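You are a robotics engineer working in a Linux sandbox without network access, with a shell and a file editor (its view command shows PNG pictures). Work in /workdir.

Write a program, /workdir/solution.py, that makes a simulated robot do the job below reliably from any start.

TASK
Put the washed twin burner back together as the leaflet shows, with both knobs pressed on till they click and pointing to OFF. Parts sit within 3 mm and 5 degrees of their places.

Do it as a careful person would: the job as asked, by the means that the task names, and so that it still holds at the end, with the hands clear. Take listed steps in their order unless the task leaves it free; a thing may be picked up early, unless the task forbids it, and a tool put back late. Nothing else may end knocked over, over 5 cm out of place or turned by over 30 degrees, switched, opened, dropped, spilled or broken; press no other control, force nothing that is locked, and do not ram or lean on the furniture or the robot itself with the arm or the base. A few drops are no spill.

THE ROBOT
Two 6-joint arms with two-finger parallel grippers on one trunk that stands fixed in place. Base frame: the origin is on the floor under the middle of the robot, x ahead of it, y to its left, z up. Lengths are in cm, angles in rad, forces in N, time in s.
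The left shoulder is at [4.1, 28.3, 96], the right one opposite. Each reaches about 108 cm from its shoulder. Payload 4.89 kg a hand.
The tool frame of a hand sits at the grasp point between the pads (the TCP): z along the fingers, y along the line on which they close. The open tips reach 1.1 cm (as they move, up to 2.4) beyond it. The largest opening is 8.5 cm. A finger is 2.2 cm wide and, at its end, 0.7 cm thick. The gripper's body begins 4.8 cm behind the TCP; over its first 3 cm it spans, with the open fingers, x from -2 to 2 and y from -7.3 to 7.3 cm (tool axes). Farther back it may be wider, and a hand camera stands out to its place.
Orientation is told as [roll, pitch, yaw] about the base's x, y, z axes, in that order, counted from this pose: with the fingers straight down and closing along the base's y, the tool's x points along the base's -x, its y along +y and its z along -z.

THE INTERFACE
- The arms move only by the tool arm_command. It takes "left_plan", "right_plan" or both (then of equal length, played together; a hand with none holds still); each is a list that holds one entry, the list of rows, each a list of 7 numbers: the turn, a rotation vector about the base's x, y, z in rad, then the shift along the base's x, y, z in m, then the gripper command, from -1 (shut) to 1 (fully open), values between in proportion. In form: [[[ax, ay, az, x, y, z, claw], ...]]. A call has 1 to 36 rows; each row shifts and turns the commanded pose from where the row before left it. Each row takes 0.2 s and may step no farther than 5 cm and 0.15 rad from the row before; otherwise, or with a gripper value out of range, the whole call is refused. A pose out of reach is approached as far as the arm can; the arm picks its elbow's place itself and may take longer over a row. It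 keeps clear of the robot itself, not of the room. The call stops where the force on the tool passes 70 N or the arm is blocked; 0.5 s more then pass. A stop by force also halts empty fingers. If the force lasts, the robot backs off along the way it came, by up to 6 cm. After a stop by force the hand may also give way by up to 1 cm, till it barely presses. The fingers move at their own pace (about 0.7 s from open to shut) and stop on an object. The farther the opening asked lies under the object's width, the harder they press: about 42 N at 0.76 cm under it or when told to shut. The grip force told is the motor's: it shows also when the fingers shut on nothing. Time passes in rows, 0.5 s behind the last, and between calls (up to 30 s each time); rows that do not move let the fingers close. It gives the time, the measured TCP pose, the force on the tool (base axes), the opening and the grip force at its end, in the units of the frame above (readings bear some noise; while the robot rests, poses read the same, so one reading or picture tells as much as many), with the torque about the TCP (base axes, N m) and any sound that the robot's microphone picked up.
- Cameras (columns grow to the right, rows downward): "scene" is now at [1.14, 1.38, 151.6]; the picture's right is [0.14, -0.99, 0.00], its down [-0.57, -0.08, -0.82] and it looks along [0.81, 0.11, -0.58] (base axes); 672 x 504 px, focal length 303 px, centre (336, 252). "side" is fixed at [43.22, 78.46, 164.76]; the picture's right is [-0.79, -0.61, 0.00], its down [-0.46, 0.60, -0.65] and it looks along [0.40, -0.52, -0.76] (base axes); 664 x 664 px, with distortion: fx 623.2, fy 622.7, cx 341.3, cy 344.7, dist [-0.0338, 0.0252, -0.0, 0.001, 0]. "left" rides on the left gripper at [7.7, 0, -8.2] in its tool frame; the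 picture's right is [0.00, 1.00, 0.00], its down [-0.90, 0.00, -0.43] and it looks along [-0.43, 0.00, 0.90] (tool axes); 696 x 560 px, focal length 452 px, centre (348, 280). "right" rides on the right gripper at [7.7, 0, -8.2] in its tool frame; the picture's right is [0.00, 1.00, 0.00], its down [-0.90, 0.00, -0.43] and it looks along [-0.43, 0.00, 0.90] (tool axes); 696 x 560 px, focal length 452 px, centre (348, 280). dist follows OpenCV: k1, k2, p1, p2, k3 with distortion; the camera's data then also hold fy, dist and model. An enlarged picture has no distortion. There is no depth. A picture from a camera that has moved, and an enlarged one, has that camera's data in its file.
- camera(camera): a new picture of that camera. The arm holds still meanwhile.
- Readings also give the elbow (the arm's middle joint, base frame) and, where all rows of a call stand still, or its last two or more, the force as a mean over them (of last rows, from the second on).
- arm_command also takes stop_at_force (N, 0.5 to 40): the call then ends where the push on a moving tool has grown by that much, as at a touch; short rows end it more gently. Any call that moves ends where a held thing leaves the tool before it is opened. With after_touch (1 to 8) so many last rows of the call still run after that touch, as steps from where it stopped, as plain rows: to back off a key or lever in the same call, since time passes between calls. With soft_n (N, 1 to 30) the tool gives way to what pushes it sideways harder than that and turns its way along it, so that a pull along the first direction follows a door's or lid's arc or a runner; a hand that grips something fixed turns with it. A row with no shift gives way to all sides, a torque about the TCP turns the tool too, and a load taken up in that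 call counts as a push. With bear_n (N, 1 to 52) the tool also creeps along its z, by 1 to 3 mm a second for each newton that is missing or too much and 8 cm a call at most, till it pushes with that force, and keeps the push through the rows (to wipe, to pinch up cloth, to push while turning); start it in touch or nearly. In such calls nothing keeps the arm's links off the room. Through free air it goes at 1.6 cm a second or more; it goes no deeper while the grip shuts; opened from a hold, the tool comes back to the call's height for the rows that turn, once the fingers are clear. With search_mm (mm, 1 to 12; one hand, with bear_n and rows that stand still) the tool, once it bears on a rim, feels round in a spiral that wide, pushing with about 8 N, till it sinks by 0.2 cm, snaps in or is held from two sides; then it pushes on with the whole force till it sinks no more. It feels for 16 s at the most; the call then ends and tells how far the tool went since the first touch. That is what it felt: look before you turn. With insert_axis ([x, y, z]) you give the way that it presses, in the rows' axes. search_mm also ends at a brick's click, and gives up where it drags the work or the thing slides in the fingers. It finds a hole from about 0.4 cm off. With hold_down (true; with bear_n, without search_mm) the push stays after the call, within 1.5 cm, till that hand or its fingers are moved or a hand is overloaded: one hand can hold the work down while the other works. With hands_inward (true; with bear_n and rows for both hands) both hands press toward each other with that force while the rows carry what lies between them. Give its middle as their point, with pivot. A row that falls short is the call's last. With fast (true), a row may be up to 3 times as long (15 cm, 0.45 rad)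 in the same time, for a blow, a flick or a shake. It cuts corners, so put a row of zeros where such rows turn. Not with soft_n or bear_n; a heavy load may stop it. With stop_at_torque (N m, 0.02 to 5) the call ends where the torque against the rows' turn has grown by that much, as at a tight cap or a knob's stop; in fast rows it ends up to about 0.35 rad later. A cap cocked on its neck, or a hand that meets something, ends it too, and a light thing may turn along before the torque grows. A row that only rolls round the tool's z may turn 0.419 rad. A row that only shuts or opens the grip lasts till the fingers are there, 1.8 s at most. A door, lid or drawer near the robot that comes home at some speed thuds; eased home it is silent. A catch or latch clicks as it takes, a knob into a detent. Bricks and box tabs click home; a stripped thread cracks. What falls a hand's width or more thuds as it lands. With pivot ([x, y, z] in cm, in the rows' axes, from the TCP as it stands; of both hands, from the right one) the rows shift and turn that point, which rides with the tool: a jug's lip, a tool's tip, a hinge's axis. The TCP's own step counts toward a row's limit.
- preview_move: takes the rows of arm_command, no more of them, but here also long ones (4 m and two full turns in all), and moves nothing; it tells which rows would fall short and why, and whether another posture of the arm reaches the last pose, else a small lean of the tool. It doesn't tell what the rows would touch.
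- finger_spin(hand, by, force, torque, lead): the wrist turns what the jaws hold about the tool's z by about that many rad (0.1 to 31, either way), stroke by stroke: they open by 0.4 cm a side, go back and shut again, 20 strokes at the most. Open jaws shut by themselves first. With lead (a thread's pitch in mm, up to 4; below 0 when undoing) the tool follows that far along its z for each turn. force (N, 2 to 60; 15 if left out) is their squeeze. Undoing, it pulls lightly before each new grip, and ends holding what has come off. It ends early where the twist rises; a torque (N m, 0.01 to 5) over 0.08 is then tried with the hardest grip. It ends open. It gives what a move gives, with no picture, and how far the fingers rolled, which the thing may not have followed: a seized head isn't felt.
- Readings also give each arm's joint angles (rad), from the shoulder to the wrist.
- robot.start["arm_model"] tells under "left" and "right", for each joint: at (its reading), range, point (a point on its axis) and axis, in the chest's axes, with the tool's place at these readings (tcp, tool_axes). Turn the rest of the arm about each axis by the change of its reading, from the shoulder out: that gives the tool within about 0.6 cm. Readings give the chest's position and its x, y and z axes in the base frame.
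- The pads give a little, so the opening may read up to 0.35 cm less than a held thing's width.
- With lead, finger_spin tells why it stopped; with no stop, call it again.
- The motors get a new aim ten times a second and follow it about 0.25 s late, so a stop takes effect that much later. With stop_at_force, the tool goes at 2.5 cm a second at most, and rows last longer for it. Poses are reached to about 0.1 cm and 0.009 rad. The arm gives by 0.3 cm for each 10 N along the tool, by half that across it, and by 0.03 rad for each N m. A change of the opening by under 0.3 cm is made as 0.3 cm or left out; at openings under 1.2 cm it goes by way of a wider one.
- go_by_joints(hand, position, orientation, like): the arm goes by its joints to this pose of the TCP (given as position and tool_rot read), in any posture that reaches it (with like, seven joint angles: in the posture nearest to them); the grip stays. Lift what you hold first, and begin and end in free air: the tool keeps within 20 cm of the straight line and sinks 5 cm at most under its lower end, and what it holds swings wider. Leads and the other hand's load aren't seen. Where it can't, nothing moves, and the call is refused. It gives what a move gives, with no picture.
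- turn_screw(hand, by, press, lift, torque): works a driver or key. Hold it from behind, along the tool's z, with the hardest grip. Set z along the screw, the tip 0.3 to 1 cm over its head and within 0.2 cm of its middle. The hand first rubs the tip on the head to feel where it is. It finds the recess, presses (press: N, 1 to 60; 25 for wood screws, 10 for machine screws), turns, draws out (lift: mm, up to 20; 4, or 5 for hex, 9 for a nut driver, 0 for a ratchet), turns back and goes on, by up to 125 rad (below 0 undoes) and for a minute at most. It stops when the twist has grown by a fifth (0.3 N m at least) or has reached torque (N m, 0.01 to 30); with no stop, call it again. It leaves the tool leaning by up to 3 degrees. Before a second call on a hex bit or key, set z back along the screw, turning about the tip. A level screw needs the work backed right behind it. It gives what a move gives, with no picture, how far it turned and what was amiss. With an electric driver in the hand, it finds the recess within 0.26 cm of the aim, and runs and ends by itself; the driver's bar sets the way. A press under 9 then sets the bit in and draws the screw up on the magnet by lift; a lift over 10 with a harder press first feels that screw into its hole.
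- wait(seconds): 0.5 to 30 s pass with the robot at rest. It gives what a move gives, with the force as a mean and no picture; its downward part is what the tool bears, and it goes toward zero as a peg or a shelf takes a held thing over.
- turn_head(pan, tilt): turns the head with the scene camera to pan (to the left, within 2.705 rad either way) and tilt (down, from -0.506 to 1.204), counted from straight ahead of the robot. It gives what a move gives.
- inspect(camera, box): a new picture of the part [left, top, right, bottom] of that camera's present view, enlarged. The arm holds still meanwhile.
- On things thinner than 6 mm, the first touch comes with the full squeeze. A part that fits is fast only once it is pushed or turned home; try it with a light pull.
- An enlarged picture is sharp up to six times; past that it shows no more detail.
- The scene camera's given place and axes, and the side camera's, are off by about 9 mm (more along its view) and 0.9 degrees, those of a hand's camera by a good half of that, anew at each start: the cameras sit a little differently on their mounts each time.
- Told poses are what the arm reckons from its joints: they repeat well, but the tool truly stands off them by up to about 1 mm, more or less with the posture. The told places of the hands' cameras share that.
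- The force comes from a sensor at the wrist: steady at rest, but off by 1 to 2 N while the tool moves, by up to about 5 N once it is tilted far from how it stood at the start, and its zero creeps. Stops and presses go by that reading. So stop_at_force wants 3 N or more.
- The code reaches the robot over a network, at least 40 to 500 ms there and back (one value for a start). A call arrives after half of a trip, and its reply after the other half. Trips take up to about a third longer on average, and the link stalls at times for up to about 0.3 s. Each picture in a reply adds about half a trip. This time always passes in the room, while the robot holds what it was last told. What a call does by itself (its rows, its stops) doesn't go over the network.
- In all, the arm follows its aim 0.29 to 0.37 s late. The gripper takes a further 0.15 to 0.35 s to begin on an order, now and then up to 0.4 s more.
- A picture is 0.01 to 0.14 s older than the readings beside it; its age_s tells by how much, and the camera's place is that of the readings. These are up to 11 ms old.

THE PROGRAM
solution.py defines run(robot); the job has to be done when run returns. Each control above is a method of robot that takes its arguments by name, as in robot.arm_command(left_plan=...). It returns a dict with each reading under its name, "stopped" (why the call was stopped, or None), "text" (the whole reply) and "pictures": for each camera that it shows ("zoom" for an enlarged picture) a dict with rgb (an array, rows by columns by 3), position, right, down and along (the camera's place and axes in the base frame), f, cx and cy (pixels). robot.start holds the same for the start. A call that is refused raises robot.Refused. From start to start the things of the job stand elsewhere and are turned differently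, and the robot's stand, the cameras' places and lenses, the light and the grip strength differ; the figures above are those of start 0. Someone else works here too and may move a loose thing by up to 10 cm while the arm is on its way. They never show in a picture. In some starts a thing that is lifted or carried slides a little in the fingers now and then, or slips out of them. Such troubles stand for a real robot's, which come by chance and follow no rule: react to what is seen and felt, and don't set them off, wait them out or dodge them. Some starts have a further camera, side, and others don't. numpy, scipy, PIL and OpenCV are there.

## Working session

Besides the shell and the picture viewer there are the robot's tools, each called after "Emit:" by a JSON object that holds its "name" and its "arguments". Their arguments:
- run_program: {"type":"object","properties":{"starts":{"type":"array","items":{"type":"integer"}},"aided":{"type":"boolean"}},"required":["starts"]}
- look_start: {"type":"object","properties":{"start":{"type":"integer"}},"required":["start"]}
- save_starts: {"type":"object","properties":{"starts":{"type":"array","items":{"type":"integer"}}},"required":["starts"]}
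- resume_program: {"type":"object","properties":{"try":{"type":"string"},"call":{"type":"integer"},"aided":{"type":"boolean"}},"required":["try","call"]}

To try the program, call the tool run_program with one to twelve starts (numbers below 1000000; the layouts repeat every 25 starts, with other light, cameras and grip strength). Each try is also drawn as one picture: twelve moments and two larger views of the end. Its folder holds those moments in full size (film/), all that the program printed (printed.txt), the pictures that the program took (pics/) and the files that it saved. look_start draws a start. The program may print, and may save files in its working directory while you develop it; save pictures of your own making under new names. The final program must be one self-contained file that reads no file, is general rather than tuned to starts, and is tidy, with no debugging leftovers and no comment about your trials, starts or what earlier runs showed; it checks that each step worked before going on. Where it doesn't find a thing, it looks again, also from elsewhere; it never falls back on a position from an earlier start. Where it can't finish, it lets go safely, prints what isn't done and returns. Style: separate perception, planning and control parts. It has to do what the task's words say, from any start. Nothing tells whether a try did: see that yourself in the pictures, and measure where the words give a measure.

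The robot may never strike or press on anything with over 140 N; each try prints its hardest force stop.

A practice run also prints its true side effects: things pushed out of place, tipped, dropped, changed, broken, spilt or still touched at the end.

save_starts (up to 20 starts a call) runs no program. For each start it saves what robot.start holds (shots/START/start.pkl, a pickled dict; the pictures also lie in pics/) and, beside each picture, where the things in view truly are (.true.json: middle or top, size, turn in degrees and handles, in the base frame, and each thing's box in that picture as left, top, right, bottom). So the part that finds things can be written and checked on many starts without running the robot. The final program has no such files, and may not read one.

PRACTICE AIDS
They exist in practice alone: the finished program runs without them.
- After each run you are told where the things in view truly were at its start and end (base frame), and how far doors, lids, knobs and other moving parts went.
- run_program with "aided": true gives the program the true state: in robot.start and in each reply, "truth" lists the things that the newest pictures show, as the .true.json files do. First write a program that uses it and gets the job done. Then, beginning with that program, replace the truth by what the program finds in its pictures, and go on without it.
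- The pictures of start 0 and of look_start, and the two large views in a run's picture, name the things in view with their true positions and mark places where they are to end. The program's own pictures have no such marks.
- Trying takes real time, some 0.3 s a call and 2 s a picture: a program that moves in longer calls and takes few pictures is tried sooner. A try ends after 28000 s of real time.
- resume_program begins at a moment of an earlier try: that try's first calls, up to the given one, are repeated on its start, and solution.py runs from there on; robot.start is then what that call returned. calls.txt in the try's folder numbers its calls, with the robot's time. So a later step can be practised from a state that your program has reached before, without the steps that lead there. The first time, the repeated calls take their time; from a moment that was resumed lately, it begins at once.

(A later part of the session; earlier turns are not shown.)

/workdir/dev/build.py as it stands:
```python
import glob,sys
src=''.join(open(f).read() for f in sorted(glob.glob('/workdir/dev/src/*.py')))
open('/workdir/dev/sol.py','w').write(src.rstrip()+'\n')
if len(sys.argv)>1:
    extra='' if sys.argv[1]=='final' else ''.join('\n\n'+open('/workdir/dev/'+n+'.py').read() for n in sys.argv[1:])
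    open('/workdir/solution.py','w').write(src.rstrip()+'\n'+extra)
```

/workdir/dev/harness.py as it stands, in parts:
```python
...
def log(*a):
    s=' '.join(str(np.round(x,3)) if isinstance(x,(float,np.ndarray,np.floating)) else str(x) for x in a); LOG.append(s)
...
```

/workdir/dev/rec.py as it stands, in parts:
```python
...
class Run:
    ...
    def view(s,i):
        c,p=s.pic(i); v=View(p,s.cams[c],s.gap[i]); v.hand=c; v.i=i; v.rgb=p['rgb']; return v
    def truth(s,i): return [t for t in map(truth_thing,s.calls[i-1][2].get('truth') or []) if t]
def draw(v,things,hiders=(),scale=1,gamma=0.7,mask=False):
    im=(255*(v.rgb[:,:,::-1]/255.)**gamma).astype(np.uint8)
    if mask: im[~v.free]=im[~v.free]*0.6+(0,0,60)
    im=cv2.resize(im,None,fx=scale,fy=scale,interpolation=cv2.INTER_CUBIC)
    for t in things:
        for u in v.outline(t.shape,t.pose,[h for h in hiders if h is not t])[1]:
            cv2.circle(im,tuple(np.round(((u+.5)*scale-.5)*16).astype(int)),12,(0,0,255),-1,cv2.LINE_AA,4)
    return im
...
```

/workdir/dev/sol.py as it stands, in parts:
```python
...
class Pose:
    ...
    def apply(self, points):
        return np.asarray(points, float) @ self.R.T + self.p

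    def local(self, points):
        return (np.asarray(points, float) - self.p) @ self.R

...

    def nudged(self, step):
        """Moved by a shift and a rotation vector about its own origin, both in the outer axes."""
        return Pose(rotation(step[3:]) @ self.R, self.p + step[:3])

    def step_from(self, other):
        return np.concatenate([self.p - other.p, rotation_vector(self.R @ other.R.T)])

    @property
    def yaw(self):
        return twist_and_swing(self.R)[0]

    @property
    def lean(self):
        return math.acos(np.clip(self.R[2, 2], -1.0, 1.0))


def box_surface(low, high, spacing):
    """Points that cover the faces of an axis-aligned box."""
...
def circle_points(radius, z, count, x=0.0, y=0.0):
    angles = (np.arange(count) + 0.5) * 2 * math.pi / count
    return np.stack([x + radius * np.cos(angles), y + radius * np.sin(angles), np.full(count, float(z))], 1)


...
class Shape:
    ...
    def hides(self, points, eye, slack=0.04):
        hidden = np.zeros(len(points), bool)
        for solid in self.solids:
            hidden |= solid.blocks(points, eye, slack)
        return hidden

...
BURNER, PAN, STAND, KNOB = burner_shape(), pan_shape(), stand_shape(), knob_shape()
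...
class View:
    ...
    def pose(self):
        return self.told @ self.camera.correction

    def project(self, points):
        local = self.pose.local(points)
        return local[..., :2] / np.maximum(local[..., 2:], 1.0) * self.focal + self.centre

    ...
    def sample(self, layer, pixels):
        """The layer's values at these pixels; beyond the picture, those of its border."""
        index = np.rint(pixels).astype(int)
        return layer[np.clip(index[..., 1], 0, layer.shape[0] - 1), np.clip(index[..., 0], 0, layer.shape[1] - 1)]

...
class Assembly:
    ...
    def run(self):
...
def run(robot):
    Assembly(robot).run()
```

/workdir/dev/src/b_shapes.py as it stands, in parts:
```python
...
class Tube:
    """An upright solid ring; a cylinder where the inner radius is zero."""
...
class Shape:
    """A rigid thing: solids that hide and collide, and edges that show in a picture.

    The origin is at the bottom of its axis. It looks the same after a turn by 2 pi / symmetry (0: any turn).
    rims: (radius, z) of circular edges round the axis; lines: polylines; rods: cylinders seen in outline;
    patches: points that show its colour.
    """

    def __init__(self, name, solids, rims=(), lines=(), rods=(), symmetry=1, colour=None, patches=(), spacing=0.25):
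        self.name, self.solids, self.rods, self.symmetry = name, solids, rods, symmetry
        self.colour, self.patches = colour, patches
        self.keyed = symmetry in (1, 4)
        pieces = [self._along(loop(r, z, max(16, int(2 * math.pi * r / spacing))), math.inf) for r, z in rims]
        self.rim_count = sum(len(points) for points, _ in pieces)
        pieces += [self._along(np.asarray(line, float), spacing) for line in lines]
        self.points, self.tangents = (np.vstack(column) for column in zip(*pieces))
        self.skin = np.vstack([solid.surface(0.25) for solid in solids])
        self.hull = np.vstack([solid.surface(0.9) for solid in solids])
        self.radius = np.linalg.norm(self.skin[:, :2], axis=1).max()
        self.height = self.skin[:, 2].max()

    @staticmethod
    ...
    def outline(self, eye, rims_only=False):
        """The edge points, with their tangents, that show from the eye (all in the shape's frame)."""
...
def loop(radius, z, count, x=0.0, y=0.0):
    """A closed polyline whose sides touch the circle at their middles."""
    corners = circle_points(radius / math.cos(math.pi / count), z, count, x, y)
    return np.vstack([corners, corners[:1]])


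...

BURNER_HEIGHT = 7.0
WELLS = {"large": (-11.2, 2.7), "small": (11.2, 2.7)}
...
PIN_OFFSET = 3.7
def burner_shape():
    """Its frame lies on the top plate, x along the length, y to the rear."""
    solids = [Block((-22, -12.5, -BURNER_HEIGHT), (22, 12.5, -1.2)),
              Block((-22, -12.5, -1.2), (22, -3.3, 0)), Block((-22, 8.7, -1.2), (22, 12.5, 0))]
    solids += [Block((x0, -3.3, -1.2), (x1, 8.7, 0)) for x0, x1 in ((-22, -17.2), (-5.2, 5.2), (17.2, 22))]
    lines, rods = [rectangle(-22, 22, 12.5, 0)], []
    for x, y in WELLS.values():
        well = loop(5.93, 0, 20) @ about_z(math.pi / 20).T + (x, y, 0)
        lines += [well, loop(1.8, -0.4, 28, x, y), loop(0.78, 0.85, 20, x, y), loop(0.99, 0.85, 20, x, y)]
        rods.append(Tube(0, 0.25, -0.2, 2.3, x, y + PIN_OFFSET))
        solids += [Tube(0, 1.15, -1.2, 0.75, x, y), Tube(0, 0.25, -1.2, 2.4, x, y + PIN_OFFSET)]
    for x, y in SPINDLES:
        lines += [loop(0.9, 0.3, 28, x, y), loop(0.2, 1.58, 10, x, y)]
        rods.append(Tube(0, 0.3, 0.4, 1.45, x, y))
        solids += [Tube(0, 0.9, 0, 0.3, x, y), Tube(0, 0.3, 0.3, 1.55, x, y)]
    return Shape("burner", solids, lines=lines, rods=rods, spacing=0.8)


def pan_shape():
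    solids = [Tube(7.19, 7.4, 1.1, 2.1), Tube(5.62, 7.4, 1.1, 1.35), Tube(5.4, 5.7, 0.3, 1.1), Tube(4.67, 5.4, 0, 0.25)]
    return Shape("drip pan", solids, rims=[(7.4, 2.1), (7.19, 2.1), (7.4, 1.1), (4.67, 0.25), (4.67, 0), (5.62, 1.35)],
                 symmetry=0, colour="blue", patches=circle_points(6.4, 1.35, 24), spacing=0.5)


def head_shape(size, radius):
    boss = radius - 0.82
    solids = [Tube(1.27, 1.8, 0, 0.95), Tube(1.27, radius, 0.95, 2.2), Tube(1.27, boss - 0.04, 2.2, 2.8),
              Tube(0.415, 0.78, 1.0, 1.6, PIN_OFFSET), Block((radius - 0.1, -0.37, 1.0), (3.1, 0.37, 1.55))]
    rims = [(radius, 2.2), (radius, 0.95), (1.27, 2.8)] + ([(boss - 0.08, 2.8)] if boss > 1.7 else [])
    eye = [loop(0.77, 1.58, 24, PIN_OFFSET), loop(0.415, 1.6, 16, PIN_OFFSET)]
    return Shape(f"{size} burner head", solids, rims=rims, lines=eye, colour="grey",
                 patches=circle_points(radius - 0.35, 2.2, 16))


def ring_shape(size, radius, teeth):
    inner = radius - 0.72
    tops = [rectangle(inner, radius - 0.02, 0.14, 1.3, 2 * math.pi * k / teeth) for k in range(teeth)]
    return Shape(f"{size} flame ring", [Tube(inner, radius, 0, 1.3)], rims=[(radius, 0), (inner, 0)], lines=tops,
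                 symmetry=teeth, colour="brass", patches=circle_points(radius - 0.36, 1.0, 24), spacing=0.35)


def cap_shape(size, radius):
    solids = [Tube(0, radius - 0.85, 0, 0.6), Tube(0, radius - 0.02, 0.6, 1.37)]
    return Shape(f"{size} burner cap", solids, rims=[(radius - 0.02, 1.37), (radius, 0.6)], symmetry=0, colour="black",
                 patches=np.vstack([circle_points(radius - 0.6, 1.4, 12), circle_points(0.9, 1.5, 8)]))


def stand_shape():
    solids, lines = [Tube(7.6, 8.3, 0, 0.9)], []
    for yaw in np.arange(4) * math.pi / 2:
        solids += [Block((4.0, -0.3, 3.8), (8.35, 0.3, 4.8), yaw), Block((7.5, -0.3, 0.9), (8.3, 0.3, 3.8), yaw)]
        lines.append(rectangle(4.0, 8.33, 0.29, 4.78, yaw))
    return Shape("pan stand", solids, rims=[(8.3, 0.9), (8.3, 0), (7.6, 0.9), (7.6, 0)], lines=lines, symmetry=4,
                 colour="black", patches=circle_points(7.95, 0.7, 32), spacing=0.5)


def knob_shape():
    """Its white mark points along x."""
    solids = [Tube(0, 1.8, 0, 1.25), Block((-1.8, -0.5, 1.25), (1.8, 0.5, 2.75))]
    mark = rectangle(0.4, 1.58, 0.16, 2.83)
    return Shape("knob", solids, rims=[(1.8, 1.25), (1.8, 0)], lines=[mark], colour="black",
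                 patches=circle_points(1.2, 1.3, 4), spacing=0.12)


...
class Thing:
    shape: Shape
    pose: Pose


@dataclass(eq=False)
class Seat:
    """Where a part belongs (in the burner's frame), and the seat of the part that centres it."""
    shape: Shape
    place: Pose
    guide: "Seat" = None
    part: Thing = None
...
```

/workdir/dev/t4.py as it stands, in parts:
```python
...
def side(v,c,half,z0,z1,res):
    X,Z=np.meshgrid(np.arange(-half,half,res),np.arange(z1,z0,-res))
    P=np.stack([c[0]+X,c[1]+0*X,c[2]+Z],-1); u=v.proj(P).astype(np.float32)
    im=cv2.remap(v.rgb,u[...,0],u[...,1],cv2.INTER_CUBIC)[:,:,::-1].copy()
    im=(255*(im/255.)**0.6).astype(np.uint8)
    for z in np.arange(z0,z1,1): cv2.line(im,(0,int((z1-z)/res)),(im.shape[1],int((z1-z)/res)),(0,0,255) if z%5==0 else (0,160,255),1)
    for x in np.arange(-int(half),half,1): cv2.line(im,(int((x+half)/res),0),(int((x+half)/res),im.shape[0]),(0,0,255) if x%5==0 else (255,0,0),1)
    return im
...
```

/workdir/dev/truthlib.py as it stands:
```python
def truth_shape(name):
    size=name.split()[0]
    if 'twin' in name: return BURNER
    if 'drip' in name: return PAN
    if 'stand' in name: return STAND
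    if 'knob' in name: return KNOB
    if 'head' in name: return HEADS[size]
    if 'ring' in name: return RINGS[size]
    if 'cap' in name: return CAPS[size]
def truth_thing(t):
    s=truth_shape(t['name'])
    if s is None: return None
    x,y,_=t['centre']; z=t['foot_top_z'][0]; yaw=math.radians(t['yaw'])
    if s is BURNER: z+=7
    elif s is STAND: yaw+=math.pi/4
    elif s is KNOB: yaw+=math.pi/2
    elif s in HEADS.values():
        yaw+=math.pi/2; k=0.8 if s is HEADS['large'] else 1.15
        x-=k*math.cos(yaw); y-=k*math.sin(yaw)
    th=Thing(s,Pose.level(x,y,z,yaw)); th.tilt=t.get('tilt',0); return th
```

```bash
cd /workdir; cat dev/mont.py; cat > dev/t6.py <<'E'
from rec import *
r=Run(sys.argv[1]); idx=sorted(r.file)[:16]
ims=[cv2.resize(r.view(i).rgb[:,:,::-1],None,fx=.6,fy=.6,interpolation=cv2.INTER_AREA) for i in idx]
cv2.imwrite('/workdir/view/m.png',np.vstack([np.hstack(ims[k:k+4]) for k in range(0,16,4)]))
print(idx)
E
cd dev; python3 build.py; python3 t6.py 008_start2
```

```text
import sys,cv2,numpy as np,os
def mont(files,out,cols=2,w=696,gamma=0.8,rot180=False):
    ims=[]
    for f in files:
        im=cv2.imread(f) if isinstance(f,str) else f
        if rot180: im=im[::-1,::-1]
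        h=int(w*560/696)
        s=min(w/im.shape[1],h/im.shape[0])
        im=cv2.resize(im,None,fx=s,fy=s,interpolation=cv2.INTER_AREA if s<1 else cv2.INTER_CUBIC)
        c=np.zeros((h,w,3),np.uint8); c[:min(h,im.shape[0]),:min(w,im.shape[1])]=im[:h,:w]
        c=(255*(c/255.)**gamma).astype(np.uint8)
        if isinstance(f,str): cv2.putText(c,os.path.basename(f),(4,14),0,0.5,(0,255,255),1)
        ims.append(c)
    while len(ims)%cols: ims.append(ims[0]*0)
    cv2.imwrite(out,np.vstack([np.hstack(ims[i:i+cols]) for i in range(0,len(ims),cols)]))
if __name__=='__main__':
    mont(sys.argv[5:],sys.argv[1],int(sys.argv[2]),int(sys.argv[3]),float(sys.argv[4]))
[3, 5, 7, 9, 11, 13, 15, 17, 20, 22, 24, 26, 28, 30, 32, 34]
```

View /workdir/view/m.png

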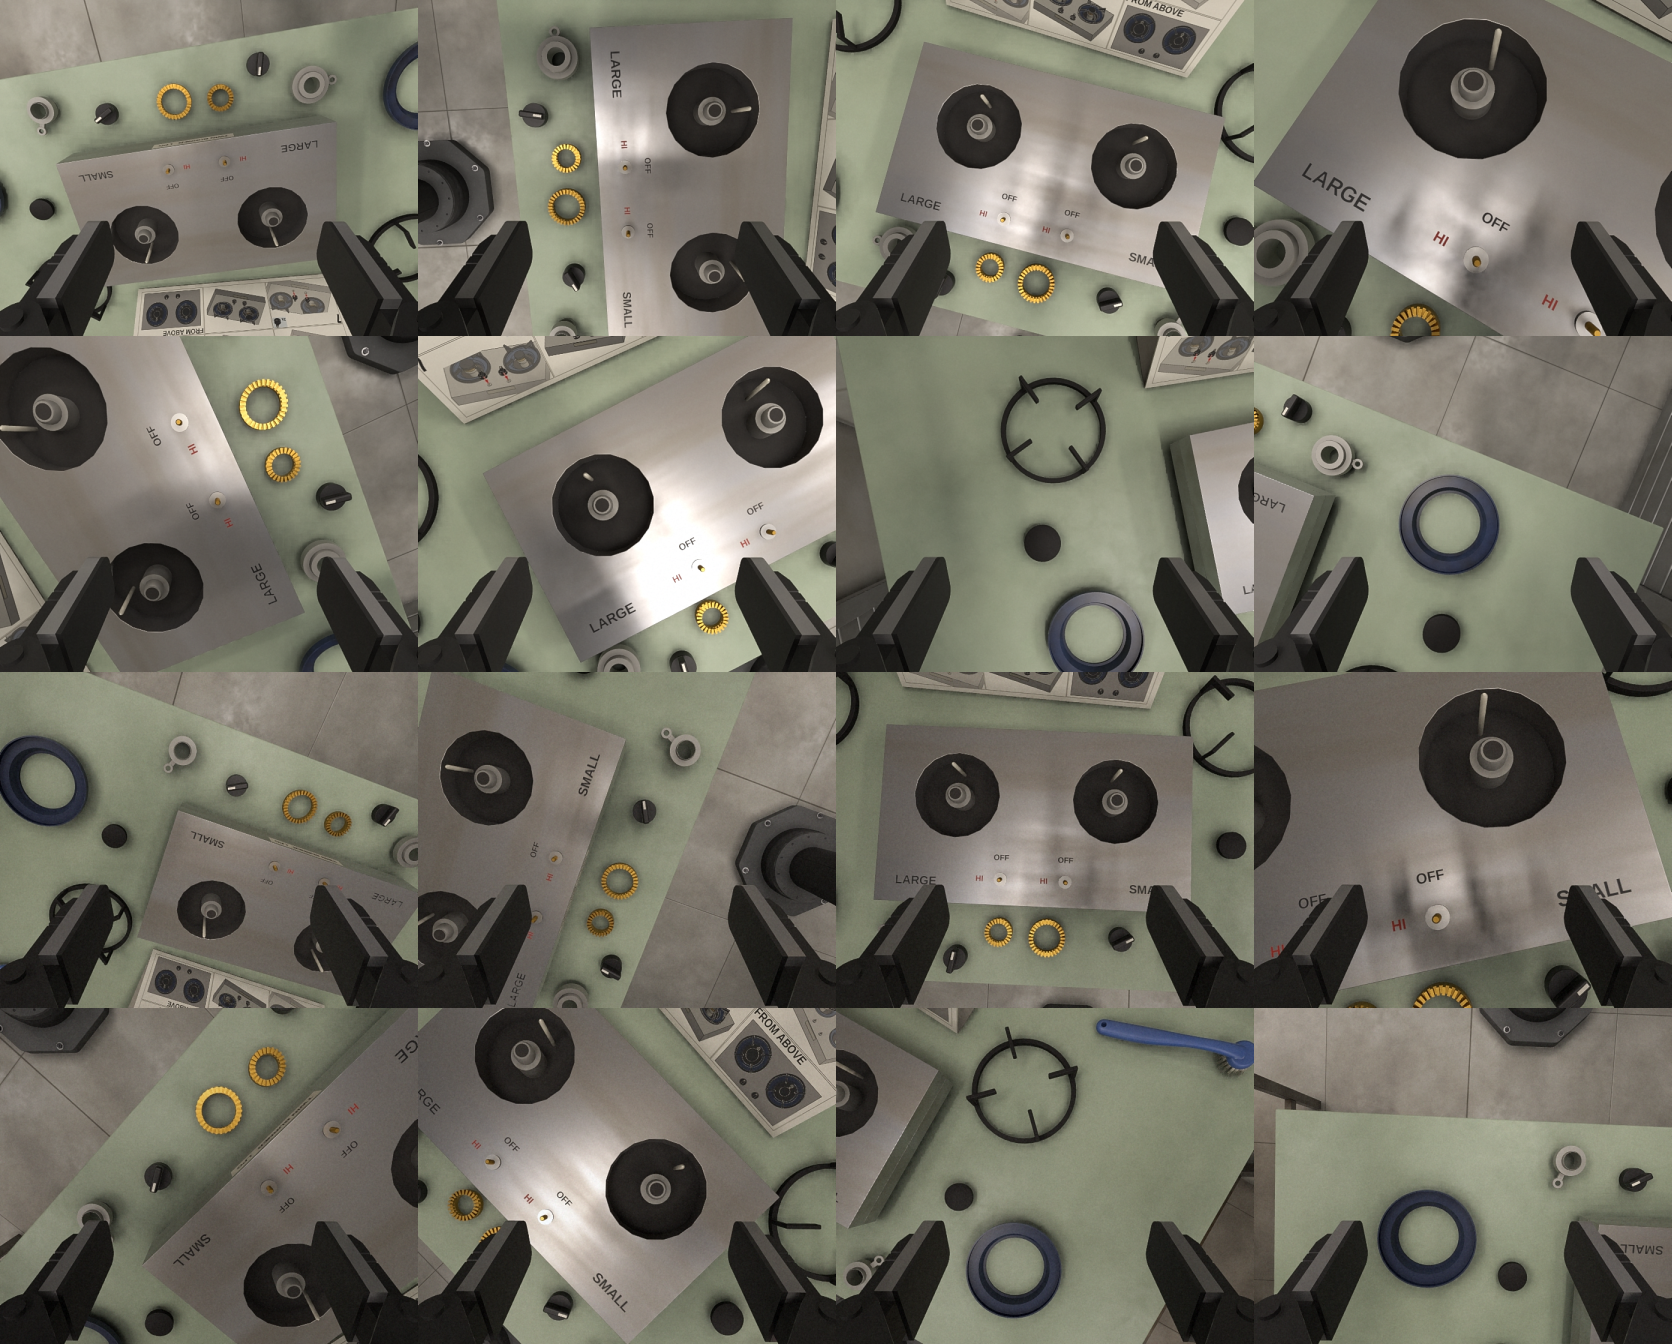

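```bash
cd /workdir/dev; cat > t7.py <<'E'
from rec import *
import collections
np.set_printoptions(precision=2,suppress=True,linewidth=160)
for name in ['008_start0','008_start1','008_start2','008_start3']:
    r=Run(name); idx=sorted(r.file)[:16]; S=collections.defaultdict(list)
    for i in idx:
        v=r.view(i); T=r.truth(i); im=np.log(v.image+4)
        F=np.dstack([im[...,0]-im[...,1],im[...,2]-im[...,1],im[...,1]])
        g=(F[...,0]+F[...,1]); tab=(g<np.percentile(g[v.free],15))&v.free&(F[...,2]>4)
        if tab.sum()<100: continue
        ref=np.median(F[tab],0); S['table'+v.hand].append(ref[None])
        for t in T:
            pts=t.shape.patches if t.shape is not BURNER else np.array([(x,y,0) for x in (-20,-3,0,3,20) for y in (-5,-3,10)],float)
            P=t.pose.apply(pts); u=v.project(P); ok=v.sample(v.free,u)
            for o in T:
                if o is not t: ok&=~o.shape.hides(o.pose.local(P),o.pose.local(v.pose.p))
            S[t.shape.name.split()[-1]].append(v.sample(F,u[ok])-ref)
    print(name)
    for k,a in sorted(S.items()):
        a=np.vstack(a); print('  %-10s'%k,*[np.percentile(a[:,c],[5,50,95]) for c in range(3)])
E
python3 t7.py; ls ../shots | tr '\n' ' '; python3 - <<'E'
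import cv2,numpy as np,glob
fs=[glob.glob(f'/workdir/shots/{i}/pics/*scene.png')[0] for i in range(25)]
ims=[cv2.resize(cv2.imread(f)[60:380,100:580],None,fx=.62,fy=.62,interpolation=cv2.INTER_AREA) for f in fs]
cv2.imwrite('/workdir/view/m.png',np.vstack([np.hstack(ims[k:k+5]) for k in range(0,25,5)]))
E
```

```text
008_start0
  burner     [0.08 0.1  0.11] [0.08 0.11 0.14] [-0.28 -0.09  0.44]
  cap        [0.08 0.11 0.14] [0.08 0.12 0.16] [-1.56 -1.34 -1.01]
  head       [0.07 0.09 0.1 ] [0.09 0.1  0.12] [-0.29  0.08  0.24]
  knob       [0.07 0.09 0.11] [0.1  0.13 0.16] [-1.23 -0.81 -0.09]
  pan        [-0.06  0.03  0.07] [0.2  0.31 0.49] [-1.29 -0.71 -0.09]
  ring       [0.17 0.3  0.41] [-0.99 -0.64 -0.46] [-0.53  0.19  0.51]
  stand      [0.08 0.11 0.15] [0.07 0.11 0.15] [-1.73 -1.4  -1.15]
  tableleft  [-0.01 -0.    0.  ] [-0.2  -0.19 -0.18] [4.72 4.76 4.92]
  tableright [-0.04 -0.04 -0.04] [-0.18 -0.17 -0.16] [4.66 4.75 4.84]
008_start1
  burner     [0.08 0.1  0.12] [0.08 0.11 0.15] [-0.32 -0.17  0.32]
  cap        [0.08 0.11 0.16] [0.09 0.12 0.17] [-1.55 -1.32 -1.08]
  head       [0.08 0.09 0.1 ] [0.09 0.11 0.13] [-0.4   0.03  0.19]
  knob       [0.06 0.09 0.14] [0.07 0.14 0.17] [-1.52 -1.03 -0.49]
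  pan        [-0.04  0.02  0.07] [0.22 0.34 0.45] [-1.06 -0.71 -0.19]
  ring       [0.25 0.33 0.4 ] [-1.06 -0.69 -0.51] [-0.68 -0.11  0.4 ]
  stand      [0.07 0.11 0.15] [0.06 0.11 0.16] [-1.83 -1.49 -1.21]
  tableleft  [-0.03 -0.03 -0.02] [-0.18 -0.17 -0.17] [4.74 4.8  4.9 ]
  tableright [-0.03 -0.02 -0.01] [-0.18 -0.17 -0.16] [4.64 4.74 4.81]
008_start2
  burner     [0.08 0.09 0.11] [0.09 0.11 0.14] [-0.3  -0.13  0.39]
  cap        [0.07 0.11 0.14] [0.08 0.13 0.17] [-1.46 -1.24 -1.01]
  head       [0.07 0.08 0.1 ] [0.09 0.11 0.12] [-0.37  0.01  0.19]
  knob       [0.07 0.09 0.12] [0.09 0.14 0.17] [-1.38 -0.97  0.17]
  pan        [-0.06  0.    0.07] [0.2  0.39 0.46] [-1.2  -0.92 -0.21]
  ring       [0.16 0.31 0.42] [-1.1 -0.7 -0.5] [-0.61 -0.02  0.44]
  stand      [0.06 0.1  0.15] [0.06 0.12 0.17] [-1.69 -1.37 -1.14]
  tableleft  [-0.04 -0.04 -0.03] [-0.18 -0.17 -0.17] [4.89 4.96 5.05]
  tableright [-0.04 -0.03 -0.03] [-0.19 -0.18 -0.17] [4.75 4.87 4.93]
008_start3
  burner     [0.07 0.09 0.11] [0.08 0.11 0.14] [-0.34 -0.16  0.4 ]
  cap        [0.09 0.11 0.13] [0.09 0.11 0.14] [-1.64 -1.36 -1.11]
  head       [0.07 0.08 0.09] [0.09 0.11 0.12] [-0.25  0.07  0.21]
  knob       [0.06 0.08 0.11] [0.11 0.14 0.15] [-1.52 -0.96 -0.63]
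  pan        [-0.05  0.01  0.06] [0.21 0.34 0.45] [-1.07 -0.71 -0.2 ]
  ring       [0.2  0.3  0.41] [-0.98 -0.66 -0.46] [-0.57  0.04  0.43]
  stand      [0.08 0.1  0.13] [0.05 0.11 0.14] [-1.86 -1.4  -1.16]
  tableleft  [-0.01 -0.01 -0.  ] [-0.22 -0.21 -0.2 ] [4.8  4.87 4.92]
  tableright [-0.07 -0.07 -0.06] [-0.2  -0.2  -0.19] [4.86 4.91 4.99]
0 1 10 11 12 13 14 15 16 17 18 19 2 20 21 22 23 24 25 26 27 28 29 3 30 31 32 33 34 35 36 37 38 39 4 5 6 7 8 9 
```

View /workdir/view/m.png

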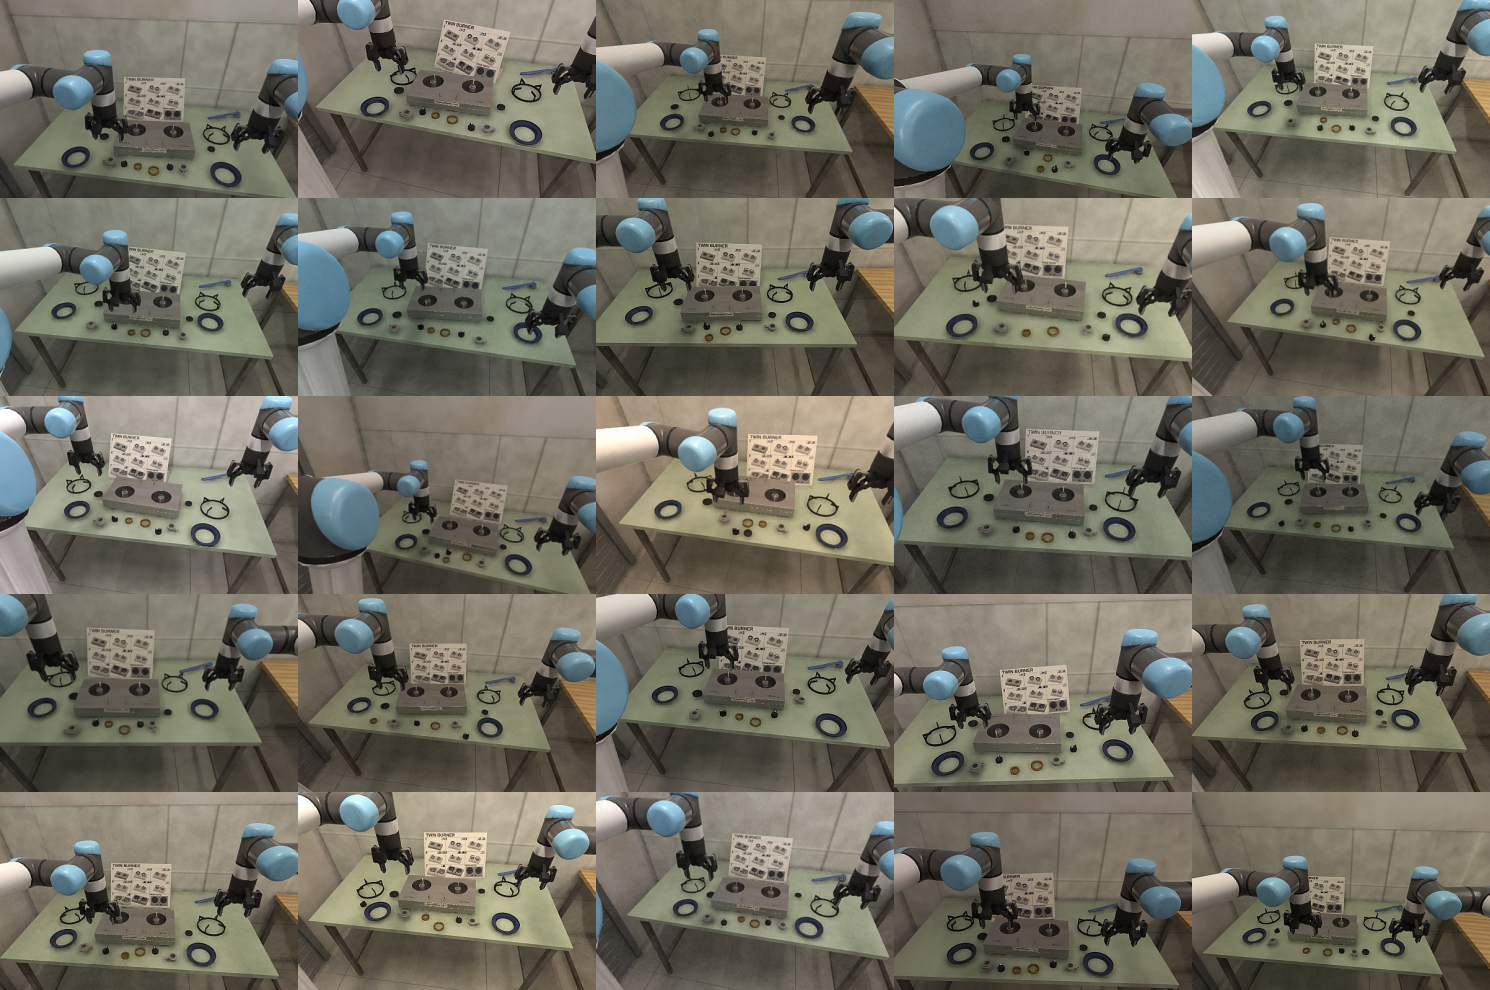

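```bash
cd /workdir/dev; cp -r src src_v1; python3 - <<'E'
import re
p='src/b_shapes.py'; s=open(p).read()
s=s.replace('''    rims: (radius, z) of circular edges round the axis; lines: polylines; rods: cylinders seen in outline;
    patches: points that show its colour.
    """

    def __init__(self, name, solids, rims=(), lines=(), rods=(), symmetry=1, colour=None, patches=(), spacing=0.25):
        self.name, self.solids, self.rods, self.symmetry = name, solids, rods, symmetry
        self.colour, self.patches = colour, patches
''','''    Its first solid is the widest. rims: (radius, z) of circular edges round the axis; lines: polylines;
    rods: cylinders seen in outline.
    """

    def __init__(self, name, solids, rims=(), lines=(), rods=(), symmetry=1, colour=None, spacing=0.25):
        self.name, self.solids, self.rods, self.symmetry, self.colour = name, solids, rods, symmetry, colour
        self.waist = solids[0]
''')
s=s.replace('''        self.height = self.skin[:, 2].max()
''','''
    @property
    def middle(self):
        return np.array([0.0, 0.0, (self.waist.bottom + self.waist.top) / 2])

    @property
    def core(self):
        """Points inside the widest solid, which show the part's colour from any side."""
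        return circle_points(max((self.waist.inner + self.waist.outer) / 2, self.waist.outer - 0.9), self.middle[2], 24)
''')
s=s.replace('''        solids += [Tube(0, 1.15, -1.2, 0.75, x, y), Tube(0, 0.25, -1.2, 2.4, x, y + PIN_OFFSET)]''',
'''        solids += [Tube(6.05, 8.5, -1.2, 0, x, y), Tube(0, 1.8, -1.2, -0.4, x, y), Tube(0, 1.15, -0.4, 0.75, x, y),
                   Tube(0, 0.25, -1.2, 2.4, x, y + PIN_OFFSET)]''')
s=s.replace('''    solids = [Tube(7.19, 7.4, 1.1, 2.1), Tube(5.62, 7.4, 1.1, 1.35),''','''    solids = [Tube(5.62, 7.4, 1.1, 1.35), Tube(7.19, 7.4, 1.1, 2.1),''')
s=s.replace('''symmetry=0, colour="blue", patches=circle_points(6.4, 1.35, 24), spacing=0.5)''','''symmetry=0, colour=BLUE, spacing=0.5)''')
s=s.replace('''[Tube(1.27, 1.8, 0, 0.95), Tube(1.27, radius, 0.95, 2.2),''','''[Tube(1.27, radius, 0.95, 2.2), Tube(1.27, 1.8, 0, 0.95),''')
s=s.replace('''(radius, 0.95), (1.27, 2.8)] +''','''(radius, 0.95), (1.27, 2.8), (1.8, 0), (1.27, 0)] +''')
s=s.replace('''loop(0.415, 1.6, 16, PIN_OFFSET)]
    return Shape(f"{size} burner head", solids, rims=rims, lines=eye, colour="grey",
                 patches=circle_points(radius - 0.35, 2.2, 16))''','''loop(0.415, 1.6, 16, PIN_OFFSET), loop(0.77, 1.0, 24, PIN_OFFSET)]
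    return Shape(f"{size} burner head", solids, rims=rims, lines=eye, colour=GREY)''')
s=s.replace('''colour="brass", patches=circle_points(radius - 0.36, 1.0, 24), spacing=0.35)''','''colour=BRASS, spacing=0.35)''')
s=s.replace('''    solids = [Tube(0, radius - 0.85, 0, 0.6), Tube(0, radius - 0.02, 0.6, 1.37)]
    return Shape(f"{size} burner cap", solids, rims=[(radius - 0.02, 1.37), (radius, 0.6)], symmetry=0, colour="black",
                 patches=np.vstack([circle_points(radius - 0.6, 1.4, 12), circle_points(0.9, 1.5, 8)]))''','''    solids = [Tube(0, radius, 0.6, 1.37), Tube(0, radius - 0.85, 0, 0.6)]
    return Shape(f"{size} burner cap", solids, rims=[(radius - 0.02, 1.37), (radius, 0.6), (radius - 0.85, 0)],
                 symmetry=0, colour=BLACK)''')
s=s.replace('''colour="black", patches=circle_points(7.95, 0.7, 32), spacing=0.5)''','''colour=BLACK, spacing=0.5)''')
s=s.replace('''lines=[mark], colour="black",
                 patches=circle_points(1.2, 1.3, 4), spacing=0.12)''','''lines=[mark], colour=BLACK, spacing=0.12)''')
s=s.replace('''BURNER_HEIGHT = 7.0''','''COLOURS = TABLE_COLOUR, BLACK, GREY, BLUE, BRASS = range(5)
BURNER_HEIGHT = 7.0''')
s=s.replace('''    pose: Pose


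@dataclass(eq=False)
class Seat''','''    pose: Pose

    @property
    def middle(self):
        return self.pose.apply(self.shape.middle)


@dataclass(eq=False)
class Seat''')
open(p,'w').write(s)
E
grep -n "patches\|\.height\b" src/*.py; python3 - <<'E'
import sys; sys.path.insert(0,'/workdir/dev')
import subprocess; subprocess.run('python3 build.py',shell=True)
from rec import *
ims=[]
for name in ['009_start3','009_start8','009_start9']:
    r=Run(name)
    for l in open(r.d+'/log.txt'):
        if 'DROP' in l and ('180)' in l or '131)' in l):
            i=int(l.split()[0][1:]); v=r.view(i)
            for t in r.calls[i-1][2]['truth']:
                if t['tilt']>20:
                    u=v.project(np.array(t['centre'])).astype(int); 
                    im=cv2.copyMakeBorder(draw(v,[],gamma=.55),80,80,80,80,0)[u[1]:u[1]+160,u[0]:u[0]+160]
                    if im.shape[:2]==(160,160): ims.append(cv2.resize(im,None,fx=2.5,fy=2.5,interpolation=cv2.INTER_CUBIC)); print(name,i,t)
cv2.imwrite('/workdir/view/m.png',np.hstack(ims))
E
```

```text
009_start3 67 {'name': 'small burner cap', 'centre': [88.3, -35.4, 74.7], 'size': [4.4, 4.4, 1.5], 'yaw': 43.0, 'tilt': 180, 'foot_top_z': [74.0, 75.5]}
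009_start8 67 {'name': 'small burner head', 'centre': [71.1, -9.5, 75.4], 'size': [4.4, 6.7, 2.8], 'yaw': -76.0, 'tilt': 180, 'foot_top_z': [74.0, 76.8]}
009_start8 188 {'name': 'small burner head', 'centre': [71.1, -9.5, 75.4], 'size': [4.4, 6.7, 2.8], 'yaw': -76.0, 'tilt': 180, 'foot_top_z': [74.0, 76.8]}
009_start8 188 {'name': 'burner knob', 'centre': [84.4, 56.9, 75.3], 'size': [3.6, 3.6, 2.8], 'yaw': -5.0, 'tilt': 131, 'foot_top_z': [73.0, 77.6]}
009_start9 132 {'name': 'burner knob', 'centre': [65.1, 23.7, 75.3], 'size': [3.6, 3.6, 2.8], 'yaw': -28.0, 'tilt': 131, 'foot_top_z': [73.0, 77.6]}
```

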